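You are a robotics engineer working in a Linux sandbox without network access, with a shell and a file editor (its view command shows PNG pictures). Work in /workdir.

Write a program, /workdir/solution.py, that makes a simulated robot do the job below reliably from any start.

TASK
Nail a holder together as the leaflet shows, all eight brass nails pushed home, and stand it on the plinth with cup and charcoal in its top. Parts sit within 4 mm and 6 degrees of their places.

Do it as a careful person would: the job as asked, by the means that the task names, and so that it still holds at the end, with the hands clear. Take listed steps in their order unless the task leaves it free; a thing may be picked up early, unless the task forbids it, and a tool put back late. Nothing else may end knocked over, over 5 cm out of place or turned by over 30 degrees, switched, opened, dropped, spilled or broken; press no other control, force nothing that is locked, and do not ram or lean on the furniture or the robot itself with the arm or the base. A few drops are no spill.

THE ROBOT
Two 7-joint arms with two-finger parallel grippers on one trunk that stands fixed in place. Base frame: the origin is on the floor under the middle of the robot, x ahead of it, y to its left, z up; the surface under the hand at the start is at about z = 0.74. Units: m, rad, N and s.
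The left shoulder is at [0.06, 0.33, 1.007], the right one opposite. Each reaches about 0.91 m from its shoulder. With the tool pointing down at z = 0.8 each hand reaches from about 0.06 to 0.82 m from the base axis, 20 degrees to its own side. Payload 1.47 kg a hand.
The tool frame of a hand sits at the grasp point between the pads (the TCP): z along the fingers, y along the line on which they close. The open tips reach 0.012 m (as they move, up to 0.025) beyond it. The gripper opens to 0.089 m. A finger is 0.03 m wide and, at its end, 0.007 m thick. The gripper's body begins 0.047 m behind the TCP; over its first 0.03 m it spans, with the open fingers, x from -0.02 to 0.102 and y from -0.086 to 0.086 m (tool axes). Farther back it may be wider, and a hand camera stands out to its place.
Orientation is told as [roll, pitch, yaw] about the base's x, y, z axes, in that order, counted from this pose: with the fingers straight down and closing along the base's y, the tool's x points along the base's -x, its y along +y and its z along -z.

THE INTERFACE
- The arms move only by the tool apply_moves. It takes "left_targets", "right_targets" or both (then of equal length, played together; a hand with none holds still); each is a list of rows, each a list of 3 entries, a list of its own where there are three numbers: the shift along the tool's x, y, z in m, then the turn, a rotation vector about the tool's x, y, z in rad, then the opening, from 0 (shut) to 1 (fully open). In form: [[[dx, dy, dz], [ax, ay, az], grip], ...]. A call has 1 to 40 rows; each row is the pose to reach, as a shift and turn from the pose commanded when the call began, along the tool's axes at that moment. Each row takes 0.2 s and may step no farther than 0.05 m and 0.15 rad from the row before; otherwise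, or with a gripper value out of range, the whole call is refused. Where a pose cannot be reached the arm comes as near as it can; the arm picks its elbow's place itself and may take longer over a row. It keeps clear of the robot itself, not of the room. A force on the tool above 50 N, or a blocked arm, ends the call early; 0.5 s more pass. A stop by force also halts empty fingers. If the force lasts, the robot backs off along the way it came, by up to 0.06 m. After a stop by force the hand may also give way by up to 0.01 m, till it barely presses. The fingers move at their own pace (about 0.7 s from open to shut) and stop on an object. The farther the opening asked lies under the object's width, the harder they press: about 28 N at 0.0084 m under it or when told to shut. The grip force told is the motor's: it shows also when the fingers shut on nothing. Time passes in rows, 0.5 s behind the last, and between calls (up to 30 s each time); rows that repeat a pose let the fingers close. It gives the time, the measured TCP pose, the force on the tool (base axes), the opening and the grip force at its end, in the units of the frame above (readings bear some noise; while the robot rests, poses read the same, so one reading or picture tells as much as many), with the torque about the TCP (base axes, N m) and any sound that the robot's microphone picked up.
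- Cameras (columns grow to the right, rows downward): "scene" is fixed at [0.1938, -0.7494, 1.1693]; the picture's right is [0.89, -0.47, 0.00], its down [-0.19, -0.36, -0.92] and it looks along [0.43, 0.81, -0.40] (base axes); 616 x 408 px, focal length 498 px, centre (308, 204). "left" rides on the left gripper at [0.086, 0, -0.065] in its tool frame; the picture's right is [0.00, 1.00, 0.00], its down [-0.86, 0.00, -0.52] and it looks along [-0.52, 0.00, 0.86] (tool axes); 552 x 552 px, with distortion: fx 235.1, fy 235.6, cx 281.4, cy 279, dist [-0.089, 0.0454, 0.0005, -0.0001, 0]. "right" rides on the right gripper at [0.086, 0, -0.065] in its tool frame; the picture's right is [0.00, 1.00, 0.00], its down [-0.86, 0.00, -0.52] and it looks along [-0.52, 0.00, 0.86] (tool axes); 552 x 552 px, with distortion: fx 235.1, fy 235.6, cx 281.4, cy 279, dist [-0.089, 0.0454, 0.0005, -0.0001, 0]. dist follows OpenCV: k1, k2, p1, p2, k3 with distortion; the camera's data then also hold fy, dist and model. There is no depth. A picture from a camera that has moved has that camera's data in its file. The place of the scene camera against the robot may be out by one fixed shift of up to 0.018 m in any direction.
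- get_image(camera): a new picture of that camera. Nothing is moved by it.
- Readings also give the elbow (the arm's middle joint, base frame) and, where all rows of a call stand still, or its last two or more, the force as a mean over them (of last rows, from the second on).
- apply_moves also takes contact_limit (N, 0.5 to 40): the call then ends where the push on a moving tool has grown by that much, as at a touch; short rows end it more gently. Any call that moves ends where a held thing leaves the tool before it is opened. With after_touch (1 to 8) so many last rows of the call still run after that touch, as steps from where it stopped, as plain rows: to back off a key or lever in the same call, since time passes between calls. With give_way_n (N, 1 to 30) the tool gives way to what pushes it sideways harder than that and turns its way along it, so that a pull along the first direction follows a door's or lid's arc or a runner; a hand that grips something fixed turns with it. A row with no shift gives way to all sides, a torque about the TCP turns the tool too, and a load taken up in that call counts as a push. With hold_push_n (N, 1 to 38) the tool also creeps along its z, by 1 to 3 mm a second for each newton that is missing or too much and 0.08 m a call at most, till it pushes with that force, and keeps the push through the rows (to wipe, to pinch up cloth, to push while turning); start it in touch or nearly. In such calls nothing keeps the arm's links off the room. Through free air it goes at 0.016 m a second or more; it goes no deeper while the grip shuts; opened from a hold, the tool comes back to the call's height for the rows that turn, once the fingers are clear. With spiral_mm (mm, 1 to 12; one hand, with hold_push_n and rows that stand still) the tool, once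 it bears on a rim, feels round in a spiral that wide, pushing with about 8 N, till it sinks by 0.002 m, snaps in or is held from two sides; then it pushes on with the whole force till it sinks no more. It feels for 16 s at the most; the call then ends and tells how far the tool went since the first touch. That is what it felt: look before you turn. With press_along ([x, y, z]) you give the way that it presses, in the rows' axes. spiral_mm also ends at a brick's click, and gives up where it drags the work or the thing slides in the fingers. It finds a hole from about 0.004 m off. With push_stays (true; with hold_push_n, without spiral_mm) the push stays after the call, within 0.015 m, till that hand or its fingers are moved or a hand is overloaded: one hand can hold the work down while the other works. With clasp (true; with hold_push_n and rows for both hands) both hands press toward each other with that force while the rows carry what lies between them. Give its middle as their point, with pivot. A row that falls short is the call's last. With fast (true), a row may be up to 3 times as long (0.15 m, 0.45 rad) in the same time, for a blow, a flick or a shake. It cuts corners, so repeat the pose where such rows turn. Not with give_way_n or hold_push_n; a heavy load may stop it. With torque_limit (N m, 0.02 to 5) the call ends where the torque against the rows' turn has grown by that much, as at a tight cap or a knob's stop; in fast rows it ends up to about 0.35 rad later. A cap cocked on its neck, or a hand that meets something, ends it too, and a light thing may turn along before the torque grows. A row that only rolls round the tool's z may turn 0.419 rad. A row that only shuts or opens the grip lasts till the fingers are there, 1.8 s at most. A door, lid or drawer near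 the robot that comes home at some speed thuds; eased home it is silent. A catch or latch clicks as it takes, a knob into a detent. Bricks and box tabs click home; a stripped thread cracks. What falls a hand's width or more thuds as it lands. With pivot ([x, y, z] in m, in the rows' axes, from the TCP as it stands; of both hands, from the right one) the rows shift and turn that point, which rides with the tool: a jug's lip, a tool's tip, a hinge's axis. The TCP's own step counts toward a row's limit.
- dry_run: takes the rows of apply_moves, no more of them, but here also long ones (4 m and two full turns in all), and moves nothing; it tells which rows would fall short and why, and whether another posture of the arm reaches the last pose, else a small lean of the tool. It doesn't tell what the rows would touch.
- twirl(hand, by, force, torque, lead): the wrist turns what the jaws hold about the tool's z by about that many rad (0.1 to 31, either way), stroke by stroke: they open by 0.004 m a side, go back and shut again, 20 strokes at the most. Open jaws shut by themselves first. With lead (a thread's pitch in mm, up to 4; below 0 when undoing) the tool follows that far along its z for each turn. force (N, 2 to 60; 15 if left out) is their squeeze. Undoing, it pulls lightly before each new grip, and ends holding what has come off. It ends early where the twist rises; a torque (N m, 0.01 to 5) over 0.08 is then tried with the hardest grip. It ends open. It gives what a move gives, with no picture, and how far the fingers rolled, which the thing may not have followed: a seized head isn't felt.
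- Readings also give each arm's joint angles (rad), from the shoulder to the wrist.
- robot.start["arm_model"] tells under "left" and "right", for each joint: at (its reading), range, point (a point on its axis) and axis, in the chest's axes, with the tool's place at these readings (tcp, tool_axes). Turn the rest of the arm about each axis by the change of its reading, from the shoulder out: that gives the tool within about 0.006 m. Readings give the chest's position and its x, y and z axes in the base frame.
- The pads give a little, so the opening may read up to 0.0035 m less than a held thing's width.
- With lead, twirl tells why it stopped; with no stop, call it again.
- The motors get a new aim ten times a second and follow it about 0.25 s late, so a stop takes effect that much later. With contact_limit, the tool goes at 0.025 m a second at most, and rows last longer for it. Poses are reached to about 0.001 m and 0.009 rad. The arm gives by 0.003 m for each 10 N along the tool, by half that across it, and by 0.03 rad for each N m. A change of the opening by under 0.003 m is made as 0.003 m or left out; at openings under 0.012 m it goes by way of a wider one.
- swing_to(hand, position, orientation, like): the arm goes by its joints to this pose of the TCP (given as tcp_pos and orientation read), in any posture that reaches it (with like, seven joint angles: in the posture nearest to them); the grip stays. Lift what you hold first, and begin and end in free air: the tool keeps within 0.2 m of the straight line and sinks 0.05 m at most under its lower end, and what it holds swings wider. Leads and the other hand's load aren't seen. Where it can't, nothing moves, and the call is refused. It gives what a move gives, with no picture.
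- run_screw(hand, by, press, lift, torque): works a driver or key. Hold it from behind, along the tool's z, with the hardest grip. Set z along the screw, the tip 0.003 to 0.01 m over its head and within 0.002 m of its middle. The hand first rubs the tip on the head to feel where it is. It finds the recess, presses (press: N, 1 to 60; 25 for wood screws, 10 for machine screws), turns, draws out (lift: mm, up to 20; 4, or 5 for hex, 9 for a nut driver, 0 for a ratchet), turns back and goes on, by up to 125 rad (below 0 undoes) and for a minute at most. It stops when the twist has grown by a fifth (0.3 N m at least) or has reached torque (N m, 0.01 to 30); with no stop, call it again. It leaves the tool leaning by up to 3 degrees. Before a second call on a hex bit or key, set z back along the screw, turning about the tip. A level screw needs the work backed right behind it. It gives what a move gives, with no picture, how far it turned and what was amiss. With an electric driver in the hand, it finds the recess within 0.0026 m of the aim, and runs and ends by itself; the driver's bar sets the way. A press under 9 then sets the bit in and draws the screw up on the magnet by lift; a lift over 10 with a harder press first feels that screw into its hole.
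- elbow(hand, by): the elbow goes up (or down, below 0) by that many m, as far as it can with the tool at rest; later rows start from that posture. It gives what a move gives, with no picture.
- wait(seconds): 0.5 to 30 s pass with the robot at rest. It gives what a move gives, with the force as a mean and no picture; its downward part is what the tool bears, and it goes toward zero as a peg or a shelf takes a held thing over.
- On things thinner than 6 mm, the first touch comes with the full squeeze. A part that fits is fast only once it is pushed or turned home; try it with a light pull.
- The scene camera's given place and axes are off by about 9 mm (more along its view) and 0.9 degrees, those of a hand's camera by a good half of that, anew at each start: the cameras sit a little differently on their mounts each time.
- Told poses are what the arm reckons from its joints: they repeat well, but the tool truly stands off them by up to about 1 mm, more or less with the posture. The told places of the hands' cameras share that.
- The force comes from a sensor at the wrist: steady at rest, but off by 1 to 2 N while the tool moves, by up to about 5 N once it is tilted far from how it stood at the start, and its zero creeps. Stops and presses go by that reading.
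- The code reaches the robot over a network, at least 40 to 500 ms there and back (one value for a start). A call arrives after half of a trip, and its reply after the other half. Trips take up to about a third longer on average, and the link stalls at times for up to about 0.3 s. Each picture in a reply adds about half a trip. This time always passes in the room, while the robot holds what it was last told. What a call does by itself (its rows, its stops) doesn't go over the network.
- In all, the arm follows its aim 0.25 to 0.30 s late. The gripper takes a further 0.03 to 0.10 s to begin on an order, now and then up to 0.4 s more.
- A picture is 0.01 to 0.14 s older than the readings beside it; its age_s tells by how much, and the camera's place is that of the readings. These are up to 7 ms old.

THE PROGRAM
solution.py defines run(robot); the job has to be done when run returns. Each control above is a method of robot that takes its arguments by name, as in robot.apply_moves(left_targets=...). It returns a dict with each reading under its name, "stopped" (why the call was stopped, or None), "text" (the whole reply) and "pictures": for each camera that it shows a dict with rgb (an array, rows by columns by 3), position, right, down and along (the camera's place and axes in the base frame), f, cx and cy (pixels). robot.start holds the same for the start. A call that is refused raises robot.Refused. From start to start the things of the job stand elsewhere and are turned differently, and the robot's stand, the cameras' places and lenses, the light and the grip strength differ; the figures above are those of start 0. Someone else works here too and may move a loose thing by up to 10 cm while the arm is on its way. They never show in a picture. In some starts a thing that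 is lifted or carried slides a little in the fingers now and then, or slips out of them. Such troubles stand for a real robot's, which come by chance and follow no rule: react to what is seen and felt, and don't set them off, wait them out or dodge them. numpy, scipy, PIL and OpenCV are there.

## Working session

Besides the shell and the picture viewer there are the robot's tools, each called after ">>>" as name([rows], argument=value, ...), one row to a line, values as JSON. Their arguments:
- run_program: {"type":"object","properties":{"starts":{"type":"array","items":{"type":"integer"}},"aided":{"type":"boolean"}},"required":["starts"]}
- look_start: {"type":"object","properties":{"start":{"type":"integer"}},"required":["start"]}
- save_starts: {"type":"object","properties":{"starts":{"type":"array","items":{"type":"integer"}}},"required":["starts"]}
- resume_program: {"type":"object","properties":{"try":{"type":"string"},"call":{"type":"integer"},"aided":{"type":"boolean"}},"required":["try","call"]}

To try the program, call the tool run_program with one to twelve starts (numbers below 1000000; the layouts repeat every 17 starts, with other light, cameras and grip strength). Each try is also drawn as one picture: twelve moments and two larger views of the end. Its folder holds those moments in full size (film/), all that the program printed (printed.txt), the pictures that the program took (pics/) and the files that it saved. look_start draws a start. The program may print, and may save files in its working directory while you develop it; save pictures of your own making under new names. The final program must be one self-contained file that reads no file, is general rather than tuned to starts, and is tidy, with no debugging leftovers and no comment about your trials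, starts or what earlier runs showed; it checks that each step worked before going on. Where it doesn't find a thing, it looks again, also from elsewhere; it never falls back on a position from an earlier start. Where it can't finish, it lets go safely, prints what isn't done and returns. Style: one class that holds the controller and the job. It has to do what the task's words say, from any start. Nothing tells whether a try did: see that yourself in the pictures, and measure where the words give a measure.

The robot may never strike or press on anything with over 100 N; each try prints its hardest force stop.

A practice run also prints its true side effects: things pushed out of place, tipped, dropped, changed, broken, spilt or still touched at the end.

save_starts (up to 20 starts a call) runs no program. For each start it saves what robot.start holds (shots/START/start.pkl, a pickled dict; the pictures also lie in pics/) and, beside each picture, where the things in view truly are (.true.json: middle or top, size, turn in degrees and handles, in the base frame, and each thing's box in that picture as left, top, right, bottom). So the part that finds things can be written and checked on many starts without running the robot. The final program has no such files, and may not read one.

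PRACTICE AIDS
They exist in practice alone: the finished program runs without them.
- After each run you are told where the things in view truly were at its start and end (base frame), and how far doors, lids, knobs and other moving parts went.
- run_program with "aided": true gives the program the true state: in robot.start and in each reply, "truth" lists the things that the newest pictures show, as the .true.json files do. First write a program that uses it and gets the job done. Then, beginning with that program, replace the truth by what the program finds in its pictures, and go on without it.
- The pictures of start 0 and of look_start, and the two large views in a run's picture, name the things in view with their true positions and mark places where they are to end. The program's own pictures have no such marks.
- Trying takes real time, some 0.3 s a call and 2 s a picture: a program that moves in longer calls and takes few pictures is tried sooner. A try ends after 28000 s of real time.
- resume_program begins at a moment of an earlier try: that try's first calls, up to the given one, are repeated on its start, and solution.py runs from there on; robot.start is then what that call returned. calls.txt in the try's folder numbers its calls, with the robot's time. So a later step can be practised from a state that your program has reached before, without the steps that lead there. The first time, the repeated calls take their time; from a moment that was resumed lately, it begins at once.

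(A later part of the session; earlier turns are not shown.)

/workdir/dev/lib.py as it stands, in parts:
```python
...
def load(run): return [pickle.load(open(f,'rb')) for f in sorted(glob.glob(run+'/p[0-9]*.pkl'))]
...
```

```bash
cd /workdir && cat src/f_job.py src/g_find.py src/h_handle.py dev/hooks.py dev/build.py
```

```text
class Trouble(Exception):
    """A step didn't work."""


def thing(name, shape, pose):
    return SimpleNamespace(name=name, shape=shape, pose=pose, size=norm(shape.corners).max(), kind=KINDS.get(name.rstrip(" 0123456789")))


def hand_at(pose, width):
    return thing("hand", whole_hand(int(round(width / MM))), pose)


def solids_of(items):
    return [planes for item in items for planes in solids_at(item.shape, item.pose)]


def gaps(points, items):
    """How far points are from the things, up to 0.1 m."""
    out = np.full(points.shape[:-1], 0.1)
    for item in items:
        near = norm(points - item.pose[:3, 3]) < item.size + 0.1
        if near.any():
            out[near] = np.minimum(out[near], gap_to(carry(inverse(item.pose), points[near]), item.shape.solids))
    return out


def clearance(poses, width, items, load=None):
    """The room to spare between the things and a hand with its load, at each of the poses."""
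    points, room = hand_probes(int(round(width / MM)))
    if load:
        outline = np.vstack([load.shape.corners, edge_samples(load.shape, 15 * MM).points])
        points, room = np.vstack([points, carry(load.pose, outline)]), np.r_[room, np.zeros(len(outline))]
    return (gaps(np.array([carry(pose, points) for pose in poses]), items) - room).min(1)


def squeeze(room):
    """The cost of having little room."""
    return np.interp(room / MM, (-100, 0, 1.5, 5), (200, 7, 2, 0))


def cheapest(options, judge):
    """Of (cost, option) pairs, the best once the judge's cost is added: (cost, option, the judge's finding)."""
    best = np.inf, None, None
    for cost, option in sorted(options, key=lambda pair: pair[0]):
        if cost + 0.15 >= best[0]:
            break
        more, finding = judge(option)
        if cost + more < best[0]:
            best = cost + more, option, finding
    return best


def apart(a, b):
    """The distance and the angle between two poses."""
    return norm(a[:3, 3] - b[:3, 3]), norm(rotvec(inverse(a) @ b))


def close(a, b, distance, angle):
    return np.less(apart(a, b), (distance, angle)).all()


class Job:
    """The controller of the two arms, and the job that they do."""

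    def __init__(self, robot):
        self.robot = robot
        self.readings = dict(robot.start)
        chest = shift(*self.readings["chest position"])
        chest[:3, :3] = Rotation.from_matrix(np.transpose(self.readings["chest axes"])).as_matrix()
        self.arm = {hand: arm_from(self.readings["arm_model"][hand], chest) for hand in OTHER}
        self.aim = {hand: self.measured(hand) for hand in OTHER}
        self.opening = {hand: WIDE_OPEN for hand in OTHER}
        self.mounts = {hand: [] for hand in OTHER}
        self.correction = {hand: None for hand in OTHER}
        self.load = {hand: None for hand in OTHER}
        self.things = {}
        self.chance = np.random.default_rng(0)
        self.note("table", box((-2000, 2000), (-2000, 2000), (-500, 0)), shift(z=TABLE_TOP))

    # Readings

    def measured(self, hand):
        pose = np.eye(4)
        pose[:3, :3] = Rotation.from_euler("xyz", self.readings[hand + "_orientation"]).as_matrix()
        return placed(pose @ DOWN, self.readings[hand + "_tcp_pos"])

    def joints(self, hand):
        return np.array(self.readings[hand + "_joint angles"])

    def width(self, hand):
        return self.readings[hand + "_width"]

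    def force(self, hand):
        return np.array(self.readings[hand + "_force"])

    # What is where

    def note(self, name, shape, pose):
        self.things[name] = thing(name, shape, pose)

    def others(self, *names):
        return [item for name, item in self.things.items() if name not in names]

    def bulk(self, hand, pose=None):
        """A hand and its load as things, where it is or at another pose."""
        pose, load = self.aim[hand] if pose is None else pose, self.load[hand]
        return [hand_at(pose, self.width(hand))] + ([thing(load.name, load.shape, pose @ load.pose)] if load else [])

    def obstacles(self, hand):
        return self.others() + self.bulk(OTHER[hand])

    def room(self, hand, poses):
        return clearance(poses, self.width(hand), self.obstacles(hand), self.load[hand])

    # Planning

    def awkwardness(self, hand, postures):
        """A cost of postures: near joint limits, stretched, twisted, with a low elbow or with the arm near something."""
        arm = self.arm[hand]
        _, elbow, wrist = forward(arm, postures)
        spare = np.minimum(postures - arm.range[:, 0], arm.range[:, 1] - postures)
        stretch = norm(wrist - arm.point[0])
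        room = gaps(np.stack([elbow * part + wrist * (1 - part) for part in (0, 0.4, 1)], 1), self.others()).min(1)
        cost = (12 * (np.maximum(0.5 - spare, 0) ** 2).sum(1) + 0.3 * postures[:, 2] ** 2 + 0.15 * postures[:, 4] ** 2
                + 40 * np.maximum(stretch - longest(arm) + 0.03, 0) + 10 * np.maximum(0.26 - stretch, 0)
                + 10 * np.maximum(arm.point[0, 2] + 0.08 - elbow[:, 2], 0))
        return np.where((spare.min(1) > 0.1) & (stretch < longest(arm) - 4 * MM) & (stretch > 0.19) & (room > 0.065), cost, np.inf)

    def plan(self, hand, poses, near=None, haste=0.03):
        """The cost of going through poses that lie close together, and the posture to begin with."""
        later, later_cost = None, None
        for pose in poses[::-1]:
            postures = postures_for(self.arm[hand], pose, 360)
            cost = self.awkwardness(hand, postures) if len(postures) else np.zeros(0)
            postures, cost = postures[cost < np.inf], cost[cost < np.inf] / len(poses)
            if not len(postures):
                return np.inf, None
            if later is not None:
                jump = cdist(postures, later, "sqeuclidean")
                cost = cost + np.where(jump < 2.5, 0.5 * jump + later_cost, np.inf).min(1)
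            later, later_cost = postures, cost
        later_cost = later_cost + haste * ((later - (self.joints(hand) if near is None else near)) ** 2).sum(1)
        return later_cost.min(), later[later_cost.argmin()]

    def swing_is_clear(self, hand, start, end):
        parts = np.linspace(0, 1, 7 + int(5 * abs(end - start).max()))
        poses, _, wrists = forward(self.arm[hand], start + parts[:, None] * (end - start))
        room = np.minimum(self.room(hand, poses), gaps(wrists, self.obstacles(hand)) - 0.06)
        way = np.r_[0, np.cumsum(norm(np.diff(poses[:, :3, 3], axis=0)))] + 0.03 * parts * abs(end - start).max()
        needed = np.minimum(np.minimum(room[0] + 0.15 * way, room[-1] + 0.15 * (way[-1] - way)) - 3 * MM, 15 * MM)
        return (room >= needed).all()

    def routes(self, hand, goal):
        """Lists of postures that lead clear of everything to the goal, the short ones first."""
        arm, start = self.arm[hand], self.joints(hand)
        if self.swing_is_clear(hand, start, goal):
            yield [goal]

        def raised(posture, up, back):
            pose = forward(arm, posture)[0][0]
            cost, found = self.plan(hand, [shift(*(unit(arm.point[0, :2] - pose[:2, 3]) * back), up) @ pose], posture, 2)
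            return found if cost < np.inf else None

        for ends in ([(start + goal) / 2], [start], [goal], [start, goal], [start, (start + goal) / 2, goal]):
            for up, back in ((0.05, 0), (0.06, 0.04), (0.12, 0.04), (0.12, 0.12), (0.2, 0.1), (0.22, 0.22)):
                stops = [raised(posture, up, back) for posture in ends] + [goal]
                if all(q is not None for q in stops) and all(self.swing_is_clear(hand, a, b) for a, b in zip([start] + stops, stops)):
                    yield stops

    def above(self, hand, pose, least):
        """The lowest pose over a pose where the hand and its load are in free air."""
        poses = [shift(z=rise) @ pose for rise in np.arange(least, 0.16, 0.01)]
        free = clearance(poses, self.width(hand), self.others(), self.load[hand]) > 14 * MM
        return poses[free.argmax() if free.any() else -1]

    # Moving

    def swing(self, hand, pose, posture):
        angles = Rotation.from_matrix((pose @ DOWN)[:3, :3]).as_euler("xyz")
        self.readings.update(self.robot.swing_to(hand=hand, position=pose[:3, 3].tolist(),
                                                 orientation=angles.tolist(), like=posture.tolist()))
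        self.aim[hand] = pose
        self.trace("swing", hand)  #dev
        if self.readings["stopped"] or not close(self.measured(hand), pose, 5 * MM, 0.05):
            self.aim[hand] = self.measured(hand)
            raise Trouble(f"the {hand} arm was stopped on its way")
        self.check_hold(hand)

    def travel(self, hand, pose, *onward):
        """Takes a hand through free air to a pose, in a posture that also suits the poses onward."""
        cost, posture = self.plan(hand, [pose, *onward])
        if cost == np.inf:
            raise Trouble(f"a pose is out of the {hand} arm's reach")
        for _ in range(3):
            before = self.joints(hand)
            for route in itertools.islice(self.routes(hand, posture), 6):
                try:
                    for stop in route[:-1]:
                        self.swing(hand, forward(self.arm[hand], stop)[0][0], stop)
                    return self.swing(hand, pose, posture)
                except self.robot.Refused:
                    self.log("REFUSED", sys.exc_info()[1])  #dev
                    if abs(self.joints(hand) - before).max() > 0.05:
                        break
            else:
                break
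        raise Trouble(f"the {hand} arm finds no free way")

    def move(self, hand, pose, creep=0.0, step=1.2 * MM, **options):
        """Moves a hand straight to a pose, the last stretch in short steps. Tells whether nothing stopped it."""
        change = inverse(self.aim[hand]) @ pose
        way, angle = change[:3, 3], rotvec(change)
        slow = min(1.0, creep / max(norm(way), 1e-6))
        brisk = int(np.ceil((1 - slow) * max(norm(angle) / 0.1, norm(way) / 0.02, 0.5)))
        parts = np.r_[np.linspace(0, 1 - slow, brisk + 1)[1:],
                      np.linspace(1 - slow, 1, min(int(np.ceil(slow * max(norm(way) / step, norm(angle) / 0.03, 0.5))), 40 - brisk) + 1)[1:]]
        rows = [[(way * part).tolist(), (angle * part).tolist(), self.opening[hand] / WIDE_OPEN] for part in parts]
        self.readings.update(self.robot.apply_moves(**{hand + "_targets": rows}, **options))
        self.aim[hand] = pose
        self.trace("move", hand)  #dev
        arrived = not self.readings["stopped"] and close(self.measured(hand), pose, 15 * MM, 0.1)
        if not arrived:
            self.aim[hand] = self.measured(hand)
        self.check_hold(hand)
        return arrived

    def set_fingers(self, hand, width):
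        width = float(np.clip(width, 0, WIDE_OPEN))
        if width != self.opening[hand]:
            self.opening[hand] = width
            self.move(hand, self.aim[hand])
        return self.width(hand)

    def check_hold(self, hand):
        load = self.load[hand]
        if load and self.width(hand) < load.width / 2:
            self.load[hand] = None
            self.note(load.name, load.shape, self.aim[hand] @ load.pose)
            raise Trouble(f"the {load.name} slipped out of the {hand} hand")

    # Seeing

    def picture(self, hand):
        picture = self.robot.get_image(camera=hand)["pictures"][hand]
        self.mounts[hand].append(inverse(self.measured(hand)) @ told_camera(picture))
        mount = np.mean(self.mounts[hand], 0)
        mount[:3, :3] = Rotation.from_matrix(mount[:3, :3]).as_matrix()
        known = self.correction[hand] is not None
        view = make_view(picture, mount, self.correction[hand] if known else np.eye(4), self.width(hand), (2.5 if known else 8) * MM)
        self.aim[hand] = view.tool
        self.keep(hand, picture, view)  #dev
        return view

    def face(self, hand, point, distance, direction, turns, avoid=(), stay=False):
        """Takes a hand's camera to where it sees a point along a direction, with the tool in one of the (cost, turn) pairs."""
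        def fault(pose):
            ray = point - carry(pose, EYE)
            return 15 * abs(norm(ray) - distance) + 4 * (1 - unit(ray) @ direction) + 12 * (1 - unit(ray) @ pose[:3, :3] @ SIGHT)

        def judge(pose):
            if clearance([pose], self.width(hand), avoid)[0] < 30 * MM or self.room(hand, [pose])[0] < 12 * MM:
                return np.inf, None
            return self.plan(hand, [pose])[0] + 3 * hidden(carry(pose, EYE), point + AROUND, screens).mean(), None

        screens = [planes for planes in solids_of(self.others() + list(avoid)) if gap_to(point[None], [planes])[0] > 6 * MM]
        options = [(-0.8, self.aim[hand])] if stay else []
        for (cost, pose), farther in itertools.product(turns, (0, 0.04, 0.09, 0.16)):
            options.append((cost, placed(pose, point - pose[:3, :3] @ (SIGHT * (distance + farther) + EYE))))
        cost, pose, _ = cheapest([(cost + fault(pose), pose) for cost, pose in options], judge)
        if cost == np.inf:
            raise Trouble(f"the {hand} hand can't look there")
        if pose is not self.aim[hand]:
            self.travel(hand, pose)

    def look(self, hand, point, distance, yaw):
        """Takes a picture of a point from above, with the hand turned as near to the yaw as it can be."""
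        x, y = unit(point[:2] - self.arm[hand].point[0, :2])
        turns = [(0.5 * lean + abs(wrap(angle)), turn(y * lean, -x * lean) @ turn(z=yaw + angle) @ DOWN)
                 for angle in np.arange(0, 360, 30) * DEG for lean in np.arange(0, 61, 12) * DEG]
        self.face(hand, point, distance, [0, 0, -1], turns)
        return self.picture(hand)

    def watch(self, hand, point, distance, *partner_poses):
        """Stands a hand by on its own side, with its camera on the point where its partner is going to work."""
        side = np.sign(self.arm[hand].point[0, 1])
        turns = [(0, turn(z=side * azimuth * DEG) @ turn(y=lean * DEG) @ turn(z=yaw * DEG) @ DOWN)
                 for azimuth in (70, 90, 115, 140) for lean in (15, 30, 45, 60) for yaw in (0, 90, 180, 270)]
        avoid = [item for pose in partner_poses for item in self.bulk(OTHER[hand], pose)]
        self.face(hand, point, distance, unit(np.array([0.1, -side, -0.8])), turns, avoid, stay=True)
        self.set_fingers(hand, WIDE_OPEN)

    # Finding

    def find_jig(self):
        view = self.picture(LEFT)
        for point in ((0.55, 0.1), (0.65, 0.25), (0.45, -0.05), None):
            guess = search([view], JIG, shift(z=TABLE_TOP), (0.3, -0.3), (0.9, 0.45), np.arange(-30, 31, 2) * DEG, 1, 4 * MM)[0][1]
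            if jig_in(view, guess, 0.02, np.arange(-2, 3) * DEG)[1] > 0.45:
                return guess
            if point:
                view = self.look(LEFT, np.r_[point, TABLE_TOP], 0.42, 0)
        raise Trouble("the jig isn't to be seen")

    def survey(self):
        """Looks the table over, calibrates both cameras on the jig and finds the things."""
        jig = self.find_jig()
        self.note("jig", JIG, jig)
        self.note("borders", BORDERS, jig)
        self.note("unseen", union(box((-300, 400), (-600, 600), (0, 90)), moved(LEAFLET, shift(0.1))), jig)
        views = {LEFT: [], RIGHT: []}
        for hand, x, y, distance, yaw in SURVEY:
            views[hand].append(self.look(hand, carry(jig, [x, y, 0.02]), distance, yaw * DEG))
        for hand in (RIGHT, LEFT):
            nearest = sorted(views[hand], key=lambda view: norm(view.camera[:2, 3] - jig[:2, 3]))[:4]
            jig, agreement, self.correction[hand] = calibrated(nearest, jig)
            self.log("calibrated", hand, agreement, jig, self.correction[hand])  #dev
            if agreement < 0.5:
                raise Trouble(f"the {hand} camera can't be calibrated on the jig")
            for view in views[hand]:
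                view.camera = view.told @ self.correction[hand]
                view.free = free_of_hand(view, 2.5 * MM)
        del self.things["unseen"]
        self.note("jig", JIG, jig)
        self.note("borders", BORDERS, jig)
        views = views[LEFT] + views[RIGHT]
        foot = search(views, LEAFLET, shift(z=TABLE_TOP), carry(jig, [0.05, -0.2, 0]), carry(jig, [0.25, 0.2, 0]),
                      heading(jig) + np.arange(-10, 11, 2) * DEG, 1, 5 * MM)[0][1]
        self.note("leaflet", LEAFLET, fit_pose(views, LEAFLET, foot, LYING, solids_at(JIG, jig))[0])
        for name in ("keyhole panel 1", "keyhole panel 2", "side panel 1", "side panel 2", "plinth", "nail block", "cup", "charcoal"):
            if not self.locate(name, views, *(jig[:2, 3] + TABLE)):
                raise Trouble(f"the {name} isn't to be seen")
        for name, shape, panel in (("rack", RACK, "keyhole panel"), ("slotted block", SLOTTED_BLOCK, "side panel")):
            first, second = self.things[panel + " 1"].pose, self.things[panel + " 2"].pose
            self.note(name, shape, shift(*(first[:2, 3] + second[:2, 3]) / 2, TABLE_TOP) @ turn(z=heading(first)))
        self.locate_nails(views, *(jig[:2, 3] + TABLE))

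    def locate(self, name, views, low, high):
        """Searches the views for a thing that rests between two corners. Tells whether it is there."""
        kind, others = KINDS[name.rstrip(" 12")], self.others(name, "rack", "slotted block")
        best = 0.2
        for rest in kind.rests:
            for score, pose in search(views, kind.shape, shift(z=TABLE_TOP) @ rest, low, high, kind.yaws, 10):
                if score * 0.95 > best:
                    pose, agreement, _ = fit_pose(views, kind.shape, pose, LYING, solids_of(others), (4, 2, 1.5))
                    core = carry(pose, 0.7 * kind.shape.corners + 0.3 * kind.shape.corners.mean(0))
                    if score * agreement > best and gaps(core, others).min() > 0:
                        best = score * agreement
                        self.note(name, kind.shape, pose)
        self.log("located", name, best, self.things[name].pose if best > 0.2 else None)  #dev
        return best > 0.2

    def locate_nails(self, views, low, high):
        solids = solids_of(self.others("table"))
        for n, (plainness, spot) in enumerate(brass_spots(views, solids, low, high, TABLE_TOP + HEAD_RADIUS)[:8]):
            pose, like = lying_nail(views, spot, solids)
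            self.log("nail", n + 1, plainness, like, pose)  #dev
            self.note(f"nail {n + 1}", NAIL, pose)

    # Choosing hands and grips

    def ways(self, item, poses, grips):
        """The ways in which a hand can hold a thing at any of the (cost, pose) pairs, the best first."""
        ways, others = [], self.others(item.name, "table")
        for grip in grips:
            tools = [pose @ grip.tool for _, pose in poses]
            possible = clearance(tools, grip.opening, [self.things["table"]]) > -MM
            if not possible.any() or clearance([grip.tool], grip.opening, [thing("", item.shape, np.eye(4))])[0] < -MM:
                continue
            for (cost, pose), tool, room in itertools.compress(zip(poses, tools, clearance(tools, grip.opening, others)), possible):
                for hand in OTHER if room > 0.3 * MM else ():
                    total = cost + grip.cost + squeeze(room) + self.plan(hand, [shift(z=0.07) @ tool, tool], haste=0)[0]
                    if total < np.inf:
                        ways.append(SimpleNamespace(cost=total, hand=hand, grip=grip, pose=pose))
        return sorted(ways, key=lambda way: way.cost)

    def rough_grips(self, item):
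        """Grips that only serve to shift a thing. For a nail they are bred to fit in where it lies."""
        if item.shape is not NAIL:
            return item.kind.rough

        def fault(numbers):
            grip = rough_nail_grip(*numbers)
            tool = item.pose @ grip.tool
            beyond = min(overreach(arm, tool) for arm in self.arm.values()) + 0.02
            return grip.cost + squeeze(clearance([tool], grip.opening, near)[0]) + 100 * max(beyond, 0)

        near = [other for other in self.others(item.name, "table") if gaps(item.pose[None, :3, 3], [other])[0] < 0.1 or other.size > 0.1]
        kept = sorted(self.chance.uniform(-1, 1, (700, 4)) * (180, 12, 40, 12), key=fault)[:40]
        for scale in (1, 0.7, 0.5, 0.35, 0.25):
            kept = [min([numbers, *(numbers + self.chance.normal(0, scale, (10, 4)) * (12, 3, 8, 4))], key=fault) for numbers in kept]
        return [rough_nail_grip(*numbers) for numbers in sorted(kept, key=fault)[:16]]

    def choose(self, item, targets, grips):
        """The best way to pick a thing up and the way to hold it at a target: the same grip, or two that allow a handover."""
        def judge(pair):
            pick, put = pair
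            if pick.hand == put.hand:
                return 0, None
            giver = hand_at(pick.grip.tool, pick.grip.opening)
            return (0 if clearance([put.grip.tool], put.grip.opening, [giver])[0] > MM else np.inf), None

        picks = self.ways(item, [(0, item.pose @ twin) for twin in item.kind.twins], grips)
        puts = self.ways(item, targets, grips) if picks else []
        return cheapest([(pick.cost + put.cost + 4 * (pick.hand != put.hand), (pick, put)) for pick in picks for put in puts
                         if pick.hand != put.hand or pick.grip is put.grip], judge)[1]

    def meeting(self, giver, grip):
        """Where a hand best holds out its load for its partner to take it with a grip."""
        taker, load, jig = OTHER[giver], self.load[giver], self.things["jig"].pose
        relative = load.pose @ grip.tool
        across = unit(relative[:3, 2] - [0, 0, 1]) * np.sign(self.arm[giver].point[0, 1])
        upright = placed(np.eye(4), -carry(relative, [0, 0, 0.02]))
        upright = turn(*unit(np.cross(across, [0, 1, 0])) * np.arccos(across[1])) @ upright
        options = []
        for x, y, z, yaw, roll, pitch in itertools.product((-0.14, -0.06, -0.22), (-0.08, 0.02), (0.1, 0.16, 0.22, 0.28),
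                                                           both_ways(25), both_ways(25), range(0, 360, 30)):
            pose = shift(jig[0, 3] + x, y, TABLE_TOP + z) @ turn(z=yaw * DEG) @ turn(x=roll * DEG) @ turn(y=pitch * DEG) @ upright
            pointing = pose[:3, 2] + (pose @ relative)[:3, 2]
            options.append((6 * abs(x + 0.12) + 5 * z + (abs(yaw) + abs(roll)) / 60 + norm(pointing) - pointing @ [0.4, 0, -0.9], pose))

        def judge(pose):
            taking = [pose @ relative @ shift(z=-0.06), pose @ relative]
            if min(clearance([pose], load.width, self.others(), load)[0], clearance(taking, grip.opening, self.others()).min()) < 0.04:
                return np.inf, None
            return self.plan(giver, [pose, pose @ shift(z=-0.05)], haste=0.01)[0] + self.plan(taker, taking, haste=0.01)[0] - 1, None

        cost, pose, _ = cheapest(options, judge)
        if cost == np.inf:
            raise Trouble(f"the hands can't meet to pass the {load.name}")
        return pose


import pickle as _pk, time as _time, sys, traceback as _tb
np.set_printoptions(suppress=True, linewidth=250)
_LOG = open('log.txt', 'w'); _T0 = _time.time(); _N = [0]
def _fmt(a):
    if isinstance(a, np.ndarray):
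        if a.shape == (4, 4): return '<%s %s>' % (_fmt((a[:3, 3] / MM).round(1)), _fmt((Rotation.from_matrix(a[:3, :3]).as_euler('xyz') / DEG).round(1)))
        return '[' + ' '.join('%g' % round(float(x), 4) for x in a.ravel()) + ']'
    if isinstance(a, (float, np.floating)): return '%g' % round(float(a), 4)
    return str(a)
def _log(self, *a):
    _LOG.write('#%d %.0fs ' % (getattr(self.robot, 'n', 0), self.readings['clock']) + ' '.join(_fmt(x) for x in a) + '\n'); _LOG.flush()
def _trace(self, tag, hand):
    r = self.readings; m = self.measured(hand)
    extra = [l for l in r['text'].splitlines() if not l.startswith(('left_', 'right_', 'clock', 'chest', 'left joints', 'right joints'))]
    self.log('  .', tag, hand[0], m @ DOWN, 'e', ((m[:3, 3] - self.aim[hand][:3, 3]) / MM).round(1), 'F', self.force(hand), 'w', round(self.width(hand) / MM, 1), r[hand + '_finger_force'], *(['q', self.joints(hand).round(1)] if tag == 'swing' else []), *extra)
def _keep(self, hand, picture, view):
    p = dict(picture); p.update(cam=hand, name=sys._getframe(2).f_code.co_name + '<' + sys._getframe(3).f_code.co_name, camera=view.camera, tool=view.tool, width=view.width, truth=self.robot.truth, call=self.robot.n, aim=dict(self.aim), table=self.table,
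             things={k: v.pose for k, v in self.things.items()}, load={h: (l.name, l.pose) if l else None for h, l in self.load.items()})
    _pk.dump(p, open('p%03d.pkl' % _N[0], 'wb')); view.n = _N[0]; self.log('  . pic', _N[0], hand[0], p['name']); _N[0] += 1
Job.log, Job.trace, Job.keep = _log, _trace, _keep
class _Spy:
    def __init__(s, robot): s.r = robot; s.start = robot.start; s.Refused = robot.Refused; s.n = 0; s.truth = None
    def __getattr__(s, name):
        def call(**k):
            s.n += 1
            out = getattr(s.r, name)(**k)
            if name == 'get_image': s.truth = out.get('truth')
            return out
        return call
import glob,sys
src=''.join(open(f).read() for f in sorted(glob.glob('/workdir/src/[a-z]_*.py')))
if len(sys.argv)>1 and sys.argv[1]=='final':
    src=''.join(l for l in src.splitlines(True) if not l.rstrip().endswith('#dev'))
else:
    src+=open('/workdir/dev/hooks.py').read()
    for f in sys.argv[1:]: src+=open(f).read()
open('/workdir/solution.py','w').write(src); compile(src,'solution.py','exec'); print('built',len(src.splitlines()))
```

```bash
cd /workdir && cat dev/lib.py dev/t_rough.py dev/t_ways.py dev/x_survey.py dev/mont.py dev/crop.py; ls tmp | head -100
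```

```text
import glob,pickle,sys,time,os
for f in sorted(glob.glob('/workdir/src/[a-z]_*.py')): pass
exec(''.join(open(f).read() for f in sorted(glob.glob('/workdir/src/[a-z]_*.py'))))
np.set_printoptions(suppress=True,linewidth=200)
def load(run): return [pickle.load(open(f,'rb')) for f in sorted(glob.glob(run+'/p[0-9]*.pkl'))]
def overlay(view,items,S=600,pad=15,gamma=0.7,others=(),window=None,spacing=2*MM):
    uv=[]; sol=sum((solids_at(s,p) for s,p in items),[])+list(others)
    for s,p in items:
        sm=edge_samples(s,spacing); i=visible_edges(view,sm,p,sol); uv.append(project(view,carry(p,sm.points[i])))
    uv=np.vstack(uv) if uv else np.zeros((0,2))
    if window is not None: c=np.array(window[:2]); h=window[2]
    elif len(uv): c=(uv.min(0)+uv.max(0))/2; h=(uv.max(0)-uv.min(0)).max()/2+pad
    else: c=np.array([276,276]); h=276
    k=S/(2*h); im=cv2.warpAffine((255*(view.rgb[:,:,::-1]/255.)**gamma).astype(np.uint8),np.array([[k,0,-(c[0]-h)*k],[0,k,-(c[1]-h)*k]]),(S,S),flags=cv2.INTER_CUBIC)
    for q in (uv-c+h)*k: cv2.circle(im,(int(q[0]*8),int(q[1]*8)),7,(255,255,0),-1,cv2.LINE_AA,3)
    return im
def sheet(ims,cols,name='tmp/m.png',labels=None):
    ims=[np.ascontiguousarray(i) for i in ims]
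    if labels is not None:
        for i,l in zip(ims,labels): cv2.putText(i,str(l),(4,16),0,0.5,(0,255,255),1,cv2.LINE_AA)
    H=max(i.shape[0] for i in ims); W=max(i.shape[1] for i in ims)
    ims=[cv2.copyMakeBorder(i,0,H-i.shape[0],0,W-i.shape[1],0) for i in ims]
    while len(ims)%cols: ims.append(np.zeros_like(ims[0]))
    cv2.imwrite('/workdir/'+name,np.vstack([np.hstack(ims[i:i+cols]) for i in range(0,len(ims),cols)]))
def shapefit(make,par,pose,views,spread,mount=None,reaches=(5,4,3,2,2,1.5,1.5),perview=False,others=(),pspread=3.0):
    names=list(par); p0=np.array([par[n] for n in names],float); n=len(names)
    base=make(**par); sm=edge_samples(base,2*MM); E=base.edges[sm.edge]
    sp=np.r_[spread,[pspread*MM]*n,[0.005]*3+[0.01]*3 if mount is not None else [1e-7]*6,([0.0003]*3+[0.001]*3)*len(views) if perview else []]
    x=np.zeros(len(sp)); cams=[v.camera.copy() for v in views]; cache={}
    def shp(x):
        key=x[6:6+n].tobytes()
        if key not in cache: cache[key]=make(**dict(zip(names,p0+x[6:6+n]/MM)))
        return cache[key]
    def pts(x):
        C=shp(x).corners; return carry(pose@nudge(x),C[E[:,0]]*(1-sm.part)+C[E[:,1]]*sm.part)
    def cam(x,k): return cams[k]@nudge(x[6+n:12+n])@(nudge(x[12+n+6*k:]) if perview else np.eye(4))
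    for reach in reaches:
        P=pts(x); T=pose@nudge(x); obs=[]; sm.points=carry(inverse(T),P)
        for k,v in enumerate(views):
            v.camera=cam(x,k); i=visible_edges(v,sm,T,solids_at(shp(x),T)+list(others))
            if len(i): obs.append((k,i)+find_edges(v,P[i],sm.along[i]@T[:3,:3].T,reach))
        def mis(x):
            P=pts(x); return np.concatenate([dot(project(views[k],P[i],cam(x,k))-f,a) for k,i,f,a,w in obs])
        w=np.concatenate([o[4] for o in obs]); x=solve(mis,w,sp,reach*0.6,x); r=mis(x)
    print('n',len(r),'score',(w*np.exp(-r*r)).mean().round(3),'med',np.median(abs(r[w>0.5])).round(3))
    for k,v in enumerate(views): v.camera=cam(x,k)
    out={k:round(float(v),2) for k,v in zip(names,p0+x[6:6+n]/MM)}; T=pose@nudge(x)
    print(out,(T[:3,3]/MM).round(1),(rotvec(T)/DEG).round(2)); 
    if mount is not None: print('mount',(x[6+n:12+n]*1000).round(2))
    return out,T
MOUNT = shift(0.0868, 0.0007, -0.0643) @ turn(y=-31.1 * DEG) @ turn(z=90 * DEG)
def survey_run(s): return sorted(glob.glob('/workdir/runs/00[567]_start%d'%s))[-1]
def all_truth(P):
    out=[]
    for p in P:
        for t in p['truth'] or []:
            if not any(t['name']==u['name'] and norm(np.array(t['centre'])-u['centre'])<0.004 for u in out): out.append(t)
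    return out
def view_of(p,corr=None,margin=None):
    v=make_view(p,inverse(p['tool'])@told_camera(p),inverse(told_camera(p))@p['camera'] if corr is None else corr,p['width'],(margin or 2.5)*MM); v.hand=p['cam']; return v
def survey(s):
    P=load(survey_run(s)); C=pickle.load(open('/workdir/tmp/cal.pkl','rb'))[s]
    return [view_of(p,C[p['cam']][1]) for p in P],C[LEFT][0],all_truth(P)
def true_things(T,J):
    o=[('jig',JIG,J)]
    for t in T:
        c=t['centre']; B=shift(c[0],c[1],0.74); y=t.get('yaw',0)*DEG; n=t['name']
        if n=='small plinth': o.append(('plinth',PLINTH,B@turn(z=y)))
        if n=='tin cup': o.append(('cup',CUP,B@turn(z=y)))
        if n=='charcoal tablet': o.append(('charcoal',CHARCOAL,B))
        if n=='nail block': o.append(('nail block',NAIL_BLOCK,B@turn(z=y+np.pi/2)))
        if n=='slotted block': o.append(('slotted',SLOTTED_BLOCK,B@turn(z=y)))
        if n=='panel rest': o.append(('rack',RACK,B@turn(z=y+np.pi/2)))
        if n=='leaflet': o.append(('leaflet',LEAFLET,B@turn(z=y+np.pi/2)@shift(-0.0975)))
        if n=='drilled side panel': o.append(('side',SIDE_PANEL,B@turn(z=y+np.pi)@SIDE_REST))
        if n=='drilled keyhole panel': o.append(('face',FACE_PANEL,B@turn(z=y+np.pi)@FACE_REST))
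    return o
def known_solids(s,V,J,T):
    O=true_things(T,J)
    if not any(o[0]=='leaflet' for o in O):
        c=J[:2,3]; p=search(V,LEAFLET,shift(z=0.74),c+(0.05,-0.15),c+(0.25,0.15),np.arange(-10,11,2)*DEG,1,5*MM)[0][1]
        O.append(('leaflet',LEAFLET,fit_pose(V,LEAFLET,p,[0.01,0.01,0.001,0.002,0.002,0.1],solids_at(JIG,J))[0]))
    return O,sum((solids_at(o[1],o[2]) for o in O),[])
class _Fake:
    def __init__(s,n): s.start=pickle.load(open('/workdir/shots/%d/start.pkl'%n,'rb'))
def offline_job(s):
    self=Job(_Fake(s)); O=pickle.load(open('/workdir/tmp/O%d.pkl'%s,'rb')); n={}
    SH={'jig':JIG,'plinth':PLINTH,'cup':CUP,'charcoal':CHARCOAL,'nail block':NAIL_BLOCK,'slotted':SLOTTED_BLOCK,'rack':RACK,'leaflet':LEAFLET,'side':SIDE_PANEL,'face':FACE_PANEL}
    for k,p in O:
        n[k]=n.get(k,0)+1
        self.note({'side':'side panel %d'%n[k],'face':'keyhole panel %d'%n[k],'slotted':'slotted block'}.get(k,k),SH[k],p)
    self.note('borders',BORDERS,self.things['jig'].pose)
    for i,p in enumerate(pickle.load(open('/workdir/tmp/N%d.pkl'%s,'rb'))): self.note('nail %d'%(i+1),NAIL,p)
    return self
Job.log=lambda *a:None
def eul(p): return '%s %s'%((p[:3,3]/MM).round(),(Rotation.from_matrix((p@DOWN)[:3,:3]).as_euler('xyz')/DEG).round())
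exec(open('dev/lib.py').read())
for a in sys.argv[1:]:
    s,i=map(int,a.split(':')); self=offline_job(s); it=self.things['nail %d'%i]; J=self.things['jig'].pose
    for k in range(3):
        t0=time.time(); W=self.ways(it,[(0,it.pose)],self.rough_grips(it))
        if not W: print(a,'NONE'); continue
        w=W[0]; T=it.pose@w.grip.tool
        print(a,len(W),w.hand,'cost %.1f grip %.1f room %.1f open %.0f mis %.0f'%(w.cost,w.grip.cost,clearance([T],w.grip.opening,self.others(it.name,'table'))[0]/MM,w.grip.opening/MM,np.arcsin(abs(w.grip.tool[2,1]).clip(0,1))/DEG),eul(inverse(J)@T),'head',(inverse(w.grip.tool)[:3,3]/MM).round(1),round(time.time()-t0,1))
exec(open('dev/lib.py').read())
for s in map(int,sys.argv[1:]):
    self=offline_job(s); out=[]; t0=time.time()
    for i in range(1,9):
        it=self.things['nail %d'%i]
        W=[w for w in self.ways(it,[(0,it.pose)],it.kind.grips) if w.hand==RIGHT]
        if W: out.append('%.1f'%W[0].cost); continue
        W=self.ways(it,[(0,it.pose)],it.kind.rough)
        rel=(inverse(self.things['jig'].pose)@it.pose)
        d='(%.0f,%.0f,%.0f)'%(rel[0,3]/MM,rel[1,3]/MM,np.arctan2(rel[1,2],rel[0,2])/DEG)
        out.append(d+('NONE' if not W else '[%s %.1f n%d mis%.0f tilt%.0f]'%(W[0].hand[0],W[0].cost,len(W),np.arcsin(abs(W[0].grip.tool[2,1]).clip(0,1))/DEG,np.arccos(W[0].grip.tool[0,2].clip(0,1))/DEG)))
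    print(s,' '.join(out),'t',round(time.time()-t0,1))
def run(robot):
    self=Job(_Spy(robot))
    try:
        V=[make_view(robot.start['pictures'][h],inverse(self.measured(h))@told_camera(robot.start['pictures'][h]),np.eye(4),0.0887,8*MM) for h in OTHER]
        J=search(V[:1],JIG,shift(z=0.74),(0.3,-0.3),(0.85,0.4),np.arange(-30,31,2)*DEG,1,cell=4*MM)[0][1]
        self.things['jig']=thing('jig',JIG,J); self.things['leaflet']=thing('leaflet',LEAFLET,J@shift(0.105,-0.025))
        self.things['unknown']=thing('unknown',box((-300,400),(-600,600),(0,90)),J)
        for hand,x,y,z,d,yaw in [(RIGHT,-0.1,-0.33,0,0.27,0),(RIGHT,0.11,-0.36,0,0.27,180),(RIGHT,0,-0.3,0,0.27,90),(LEFT,-0.1,0.02,0.02,0.26,0),(LEFT,0,0,0.04,0.23,90),(LEFT,-0.04,0.04,0.04,0.23,180),(LEFT,0,0.05,0.04,0.23,270),(LEFT,-0.04,0.3,0.03,0.26,270),(LEFT,-0.04,0.33,0.03,0.28,180),
                               (RIGHT,-0.04,-0.15,0.02,0.25,90),(RIGHT,-0.11,-0.08,0.02,0.25,180),(RIGHT,-0.11,-0.12,0.02,0.25,290)]:
            try: self.look(hand,carry(J,[x,y,z]),d,yaw*DEG)
            except Trouble as e: print(e,hand,x,y)
    except Exception: print(_tb.format_exc())
    print('real',round(_time.time()-_T0))
import sys,pickle,cv2,numpy as np
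# usage: mont.py run cols scale idx...   (pictures are turned by 180 deg)
run=sys.argv[1]; cols=int(sys.argv[2]); sc=float(sys.argv[3])
ims=[]
for a in sys.argv[4:]:
    crop=None
    if ':' in a: a,c=a.split(':'); crop=list(map(int,c.split(',')))
    p=pickle.load(open(f'{run}/p{int(a):03d}.pkl','rb')); im=p['rgb'][:,:,::-1]
    if crop: im=im[crop[1]:crop[3],crop[0]:crop[2]]
    im=cv2.resize(np.ascontiguousarray(im),None,fx=abs(sc),fy=abs(sc),interpolation=cv2.INTER_CUBIC)
    if sc<0: im=np.ascontiguousarray(im[::-1,::-1])
    cv2.putText(im,a+' '+str(p.get('name') or ''),(5,20),0,0.6,(0,255,255),2); ims.append(im)
H=max(i.shape[0] for i in ims); W=max(i.shape[1] for i in ims)
ims=[cv2.copyMakeBorder(i,0,H-i.shape[0],0,W-i.shape[1],0) for i in ims]
while len(ims)%cols: ims.append(np.zeros_like(ims[0]))
cv2.imwrite('tmp/m.png',np.vstack([np.hstack(ims[i:i+cols]) for i in range(0,len(ims),cols)]))
import sys,pickle,cv2,numpy as np
# crop.py run cols size gamma idx:u,v,half ...  (unrotated, with pixel ticks)
run=sys.argv[1]; cols=int(sys.argv[2]); S=int(sys.argv[3]); gam=float(sys.argv[4]); ims=[]
for a in sys.argv[5:]:
    i,c=a.split(':'); u,v,h=map(int,c.split(','))
    im=pickle.load(open(f'{run}/p{int(i):03d}.pkl','rb'))['rgb'][:,:,::-1]
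    k=S/(2*h); M=np.array([[k,0,-(u-h)*k],[0,k,-(v-h)*k]])
    im=cv2.warpAffine((255*(im/255.)**gam).astype(np.uint8),M,(S,S),flags=cv2.INTER_CUBIC)
    st=10 if h<=50 else 20 if h<=120 else 50
    for t in range((u-h)//st*st,u+h,st):
        x=int((t-u+h)*k); cv2.line(im,(x,0),(x,6),(255,255,0)); cv2.putText(im,str(t),(x-10,17),0,0.35,(255,255,0))
        for w in range((v-h)//st*st,v+h,st): cv2.circle(im,(x,int((w-v+h)*k)),1,(255,255,0),-1)
    for t in range((v-h)//st*st,v+h,st):
        y=int((t-v+h)*k); cv2.putText(im,str(t),(1,y+4),0,0.35,(255,255,0))
    cv2.putText(im,i,(S-40,S-10),0,0.6,(0,255,255),2); ims.append(im)
while len(ims)%cols: ims.append(np.zeros_like(ims[0]))
cv2.imwrite('tmp/m.png',np.vstack([np.hstack(ims[i:i+cols]) for i in range(0,len(ims),cols)]))
N0.pkl
N1.pkl
N10.pkl
N11.pkl
N12.pkl
N13.pkl
N14.pkl
N15.pkl
N16.pkl
N2.pkl
N3.pkl
N4.pkl
N5.pkl
N6.pkl
N7.pkl
N8.pkl
N9.pkl
O0.pkl
O1.pkl
O10.pkl
O11.pkl
O12.pkl
O13.pkl
O14.pkl
O15.pkl
O16.pkl
O2.pkl
O3.pkl
O4.pkl
O5.pkl
O6.pkl
O7.pkl
O8.pkl
O9.pkl
a.txt
b.txt
cal.pkl
cams.pkl
d.py
m.png
m1.png
```

>>> look_start(start=9)

```text
clock: 0.0
left_tcp_pos: [0.3899, 0.04, 1.0867]
left_orientation: [0.0, 0.0, 0.002]
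left_force: [0.0, 0.0, 0.0]
left_torque: [0.0, 0.0, 0.0]
left_width: 0.0888
left_finger_force: 0.1
left_joint angles: [0.579, -0.134, 0.131, 1.843, 0.017, 1.431, -2.435]
left_elbow: [0.0663, 0.3179, 1.3038]
right_tcp_pos: [0.3694, -0.2794, 1.073]
right_orientation: [0.0, 0.0, 0.0]
right_force: [0.0, 0.0, 0.0]
right_torque: [0.0, 0.0, 0.0]
right_width: 0.0888
right_finger_force: 0.1
right_joint angles: [1.244, -0.838, -0.693, 2.217, -0.496, 1.625, -2.431]
right_elbow: [0.0311, -0.521, 1.233]
chest position: [-0.0, -0.0, 1.007]
chest axes: [[1.0, 0.0004, 0.0], [-0.0004, 1.0, 0.0], [0.0, 0.0, 1.0]]
pictures: runs/008_start9/pics/000_scene.png, runs/008_start9/pics/000_right.png, runs/008_start9/pics/000_left.png
```

View /workdir/runs/008_start9/pics/000_scene.png

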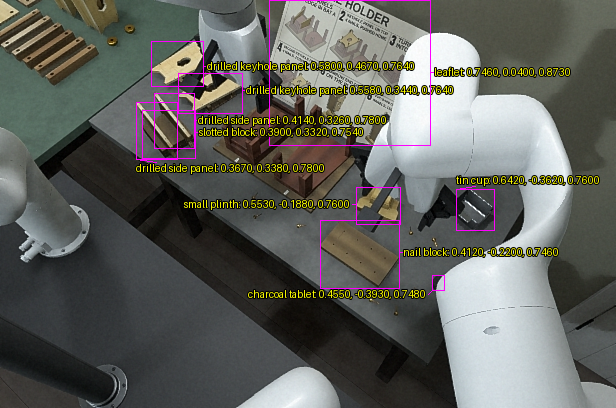

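View /workdir/runs/008_start9/pics/000_left.png

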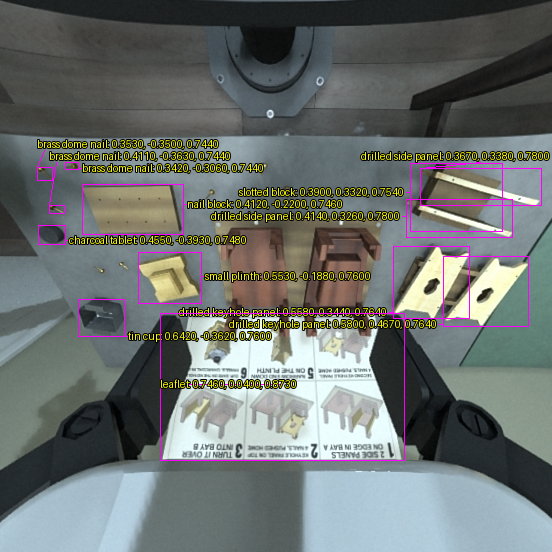

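```bash
cd /workdir && python3 dev/mont.py runs/007_start9 3 1 0 1 2 3 4 5 7 9 10 && cat shots/9/pics/*scene*.true.json | python3 -c "
import json,sys
for t in json.load(sys.stdin): print(t)
" | cut -c1-260
```

```text
time_s
things
```

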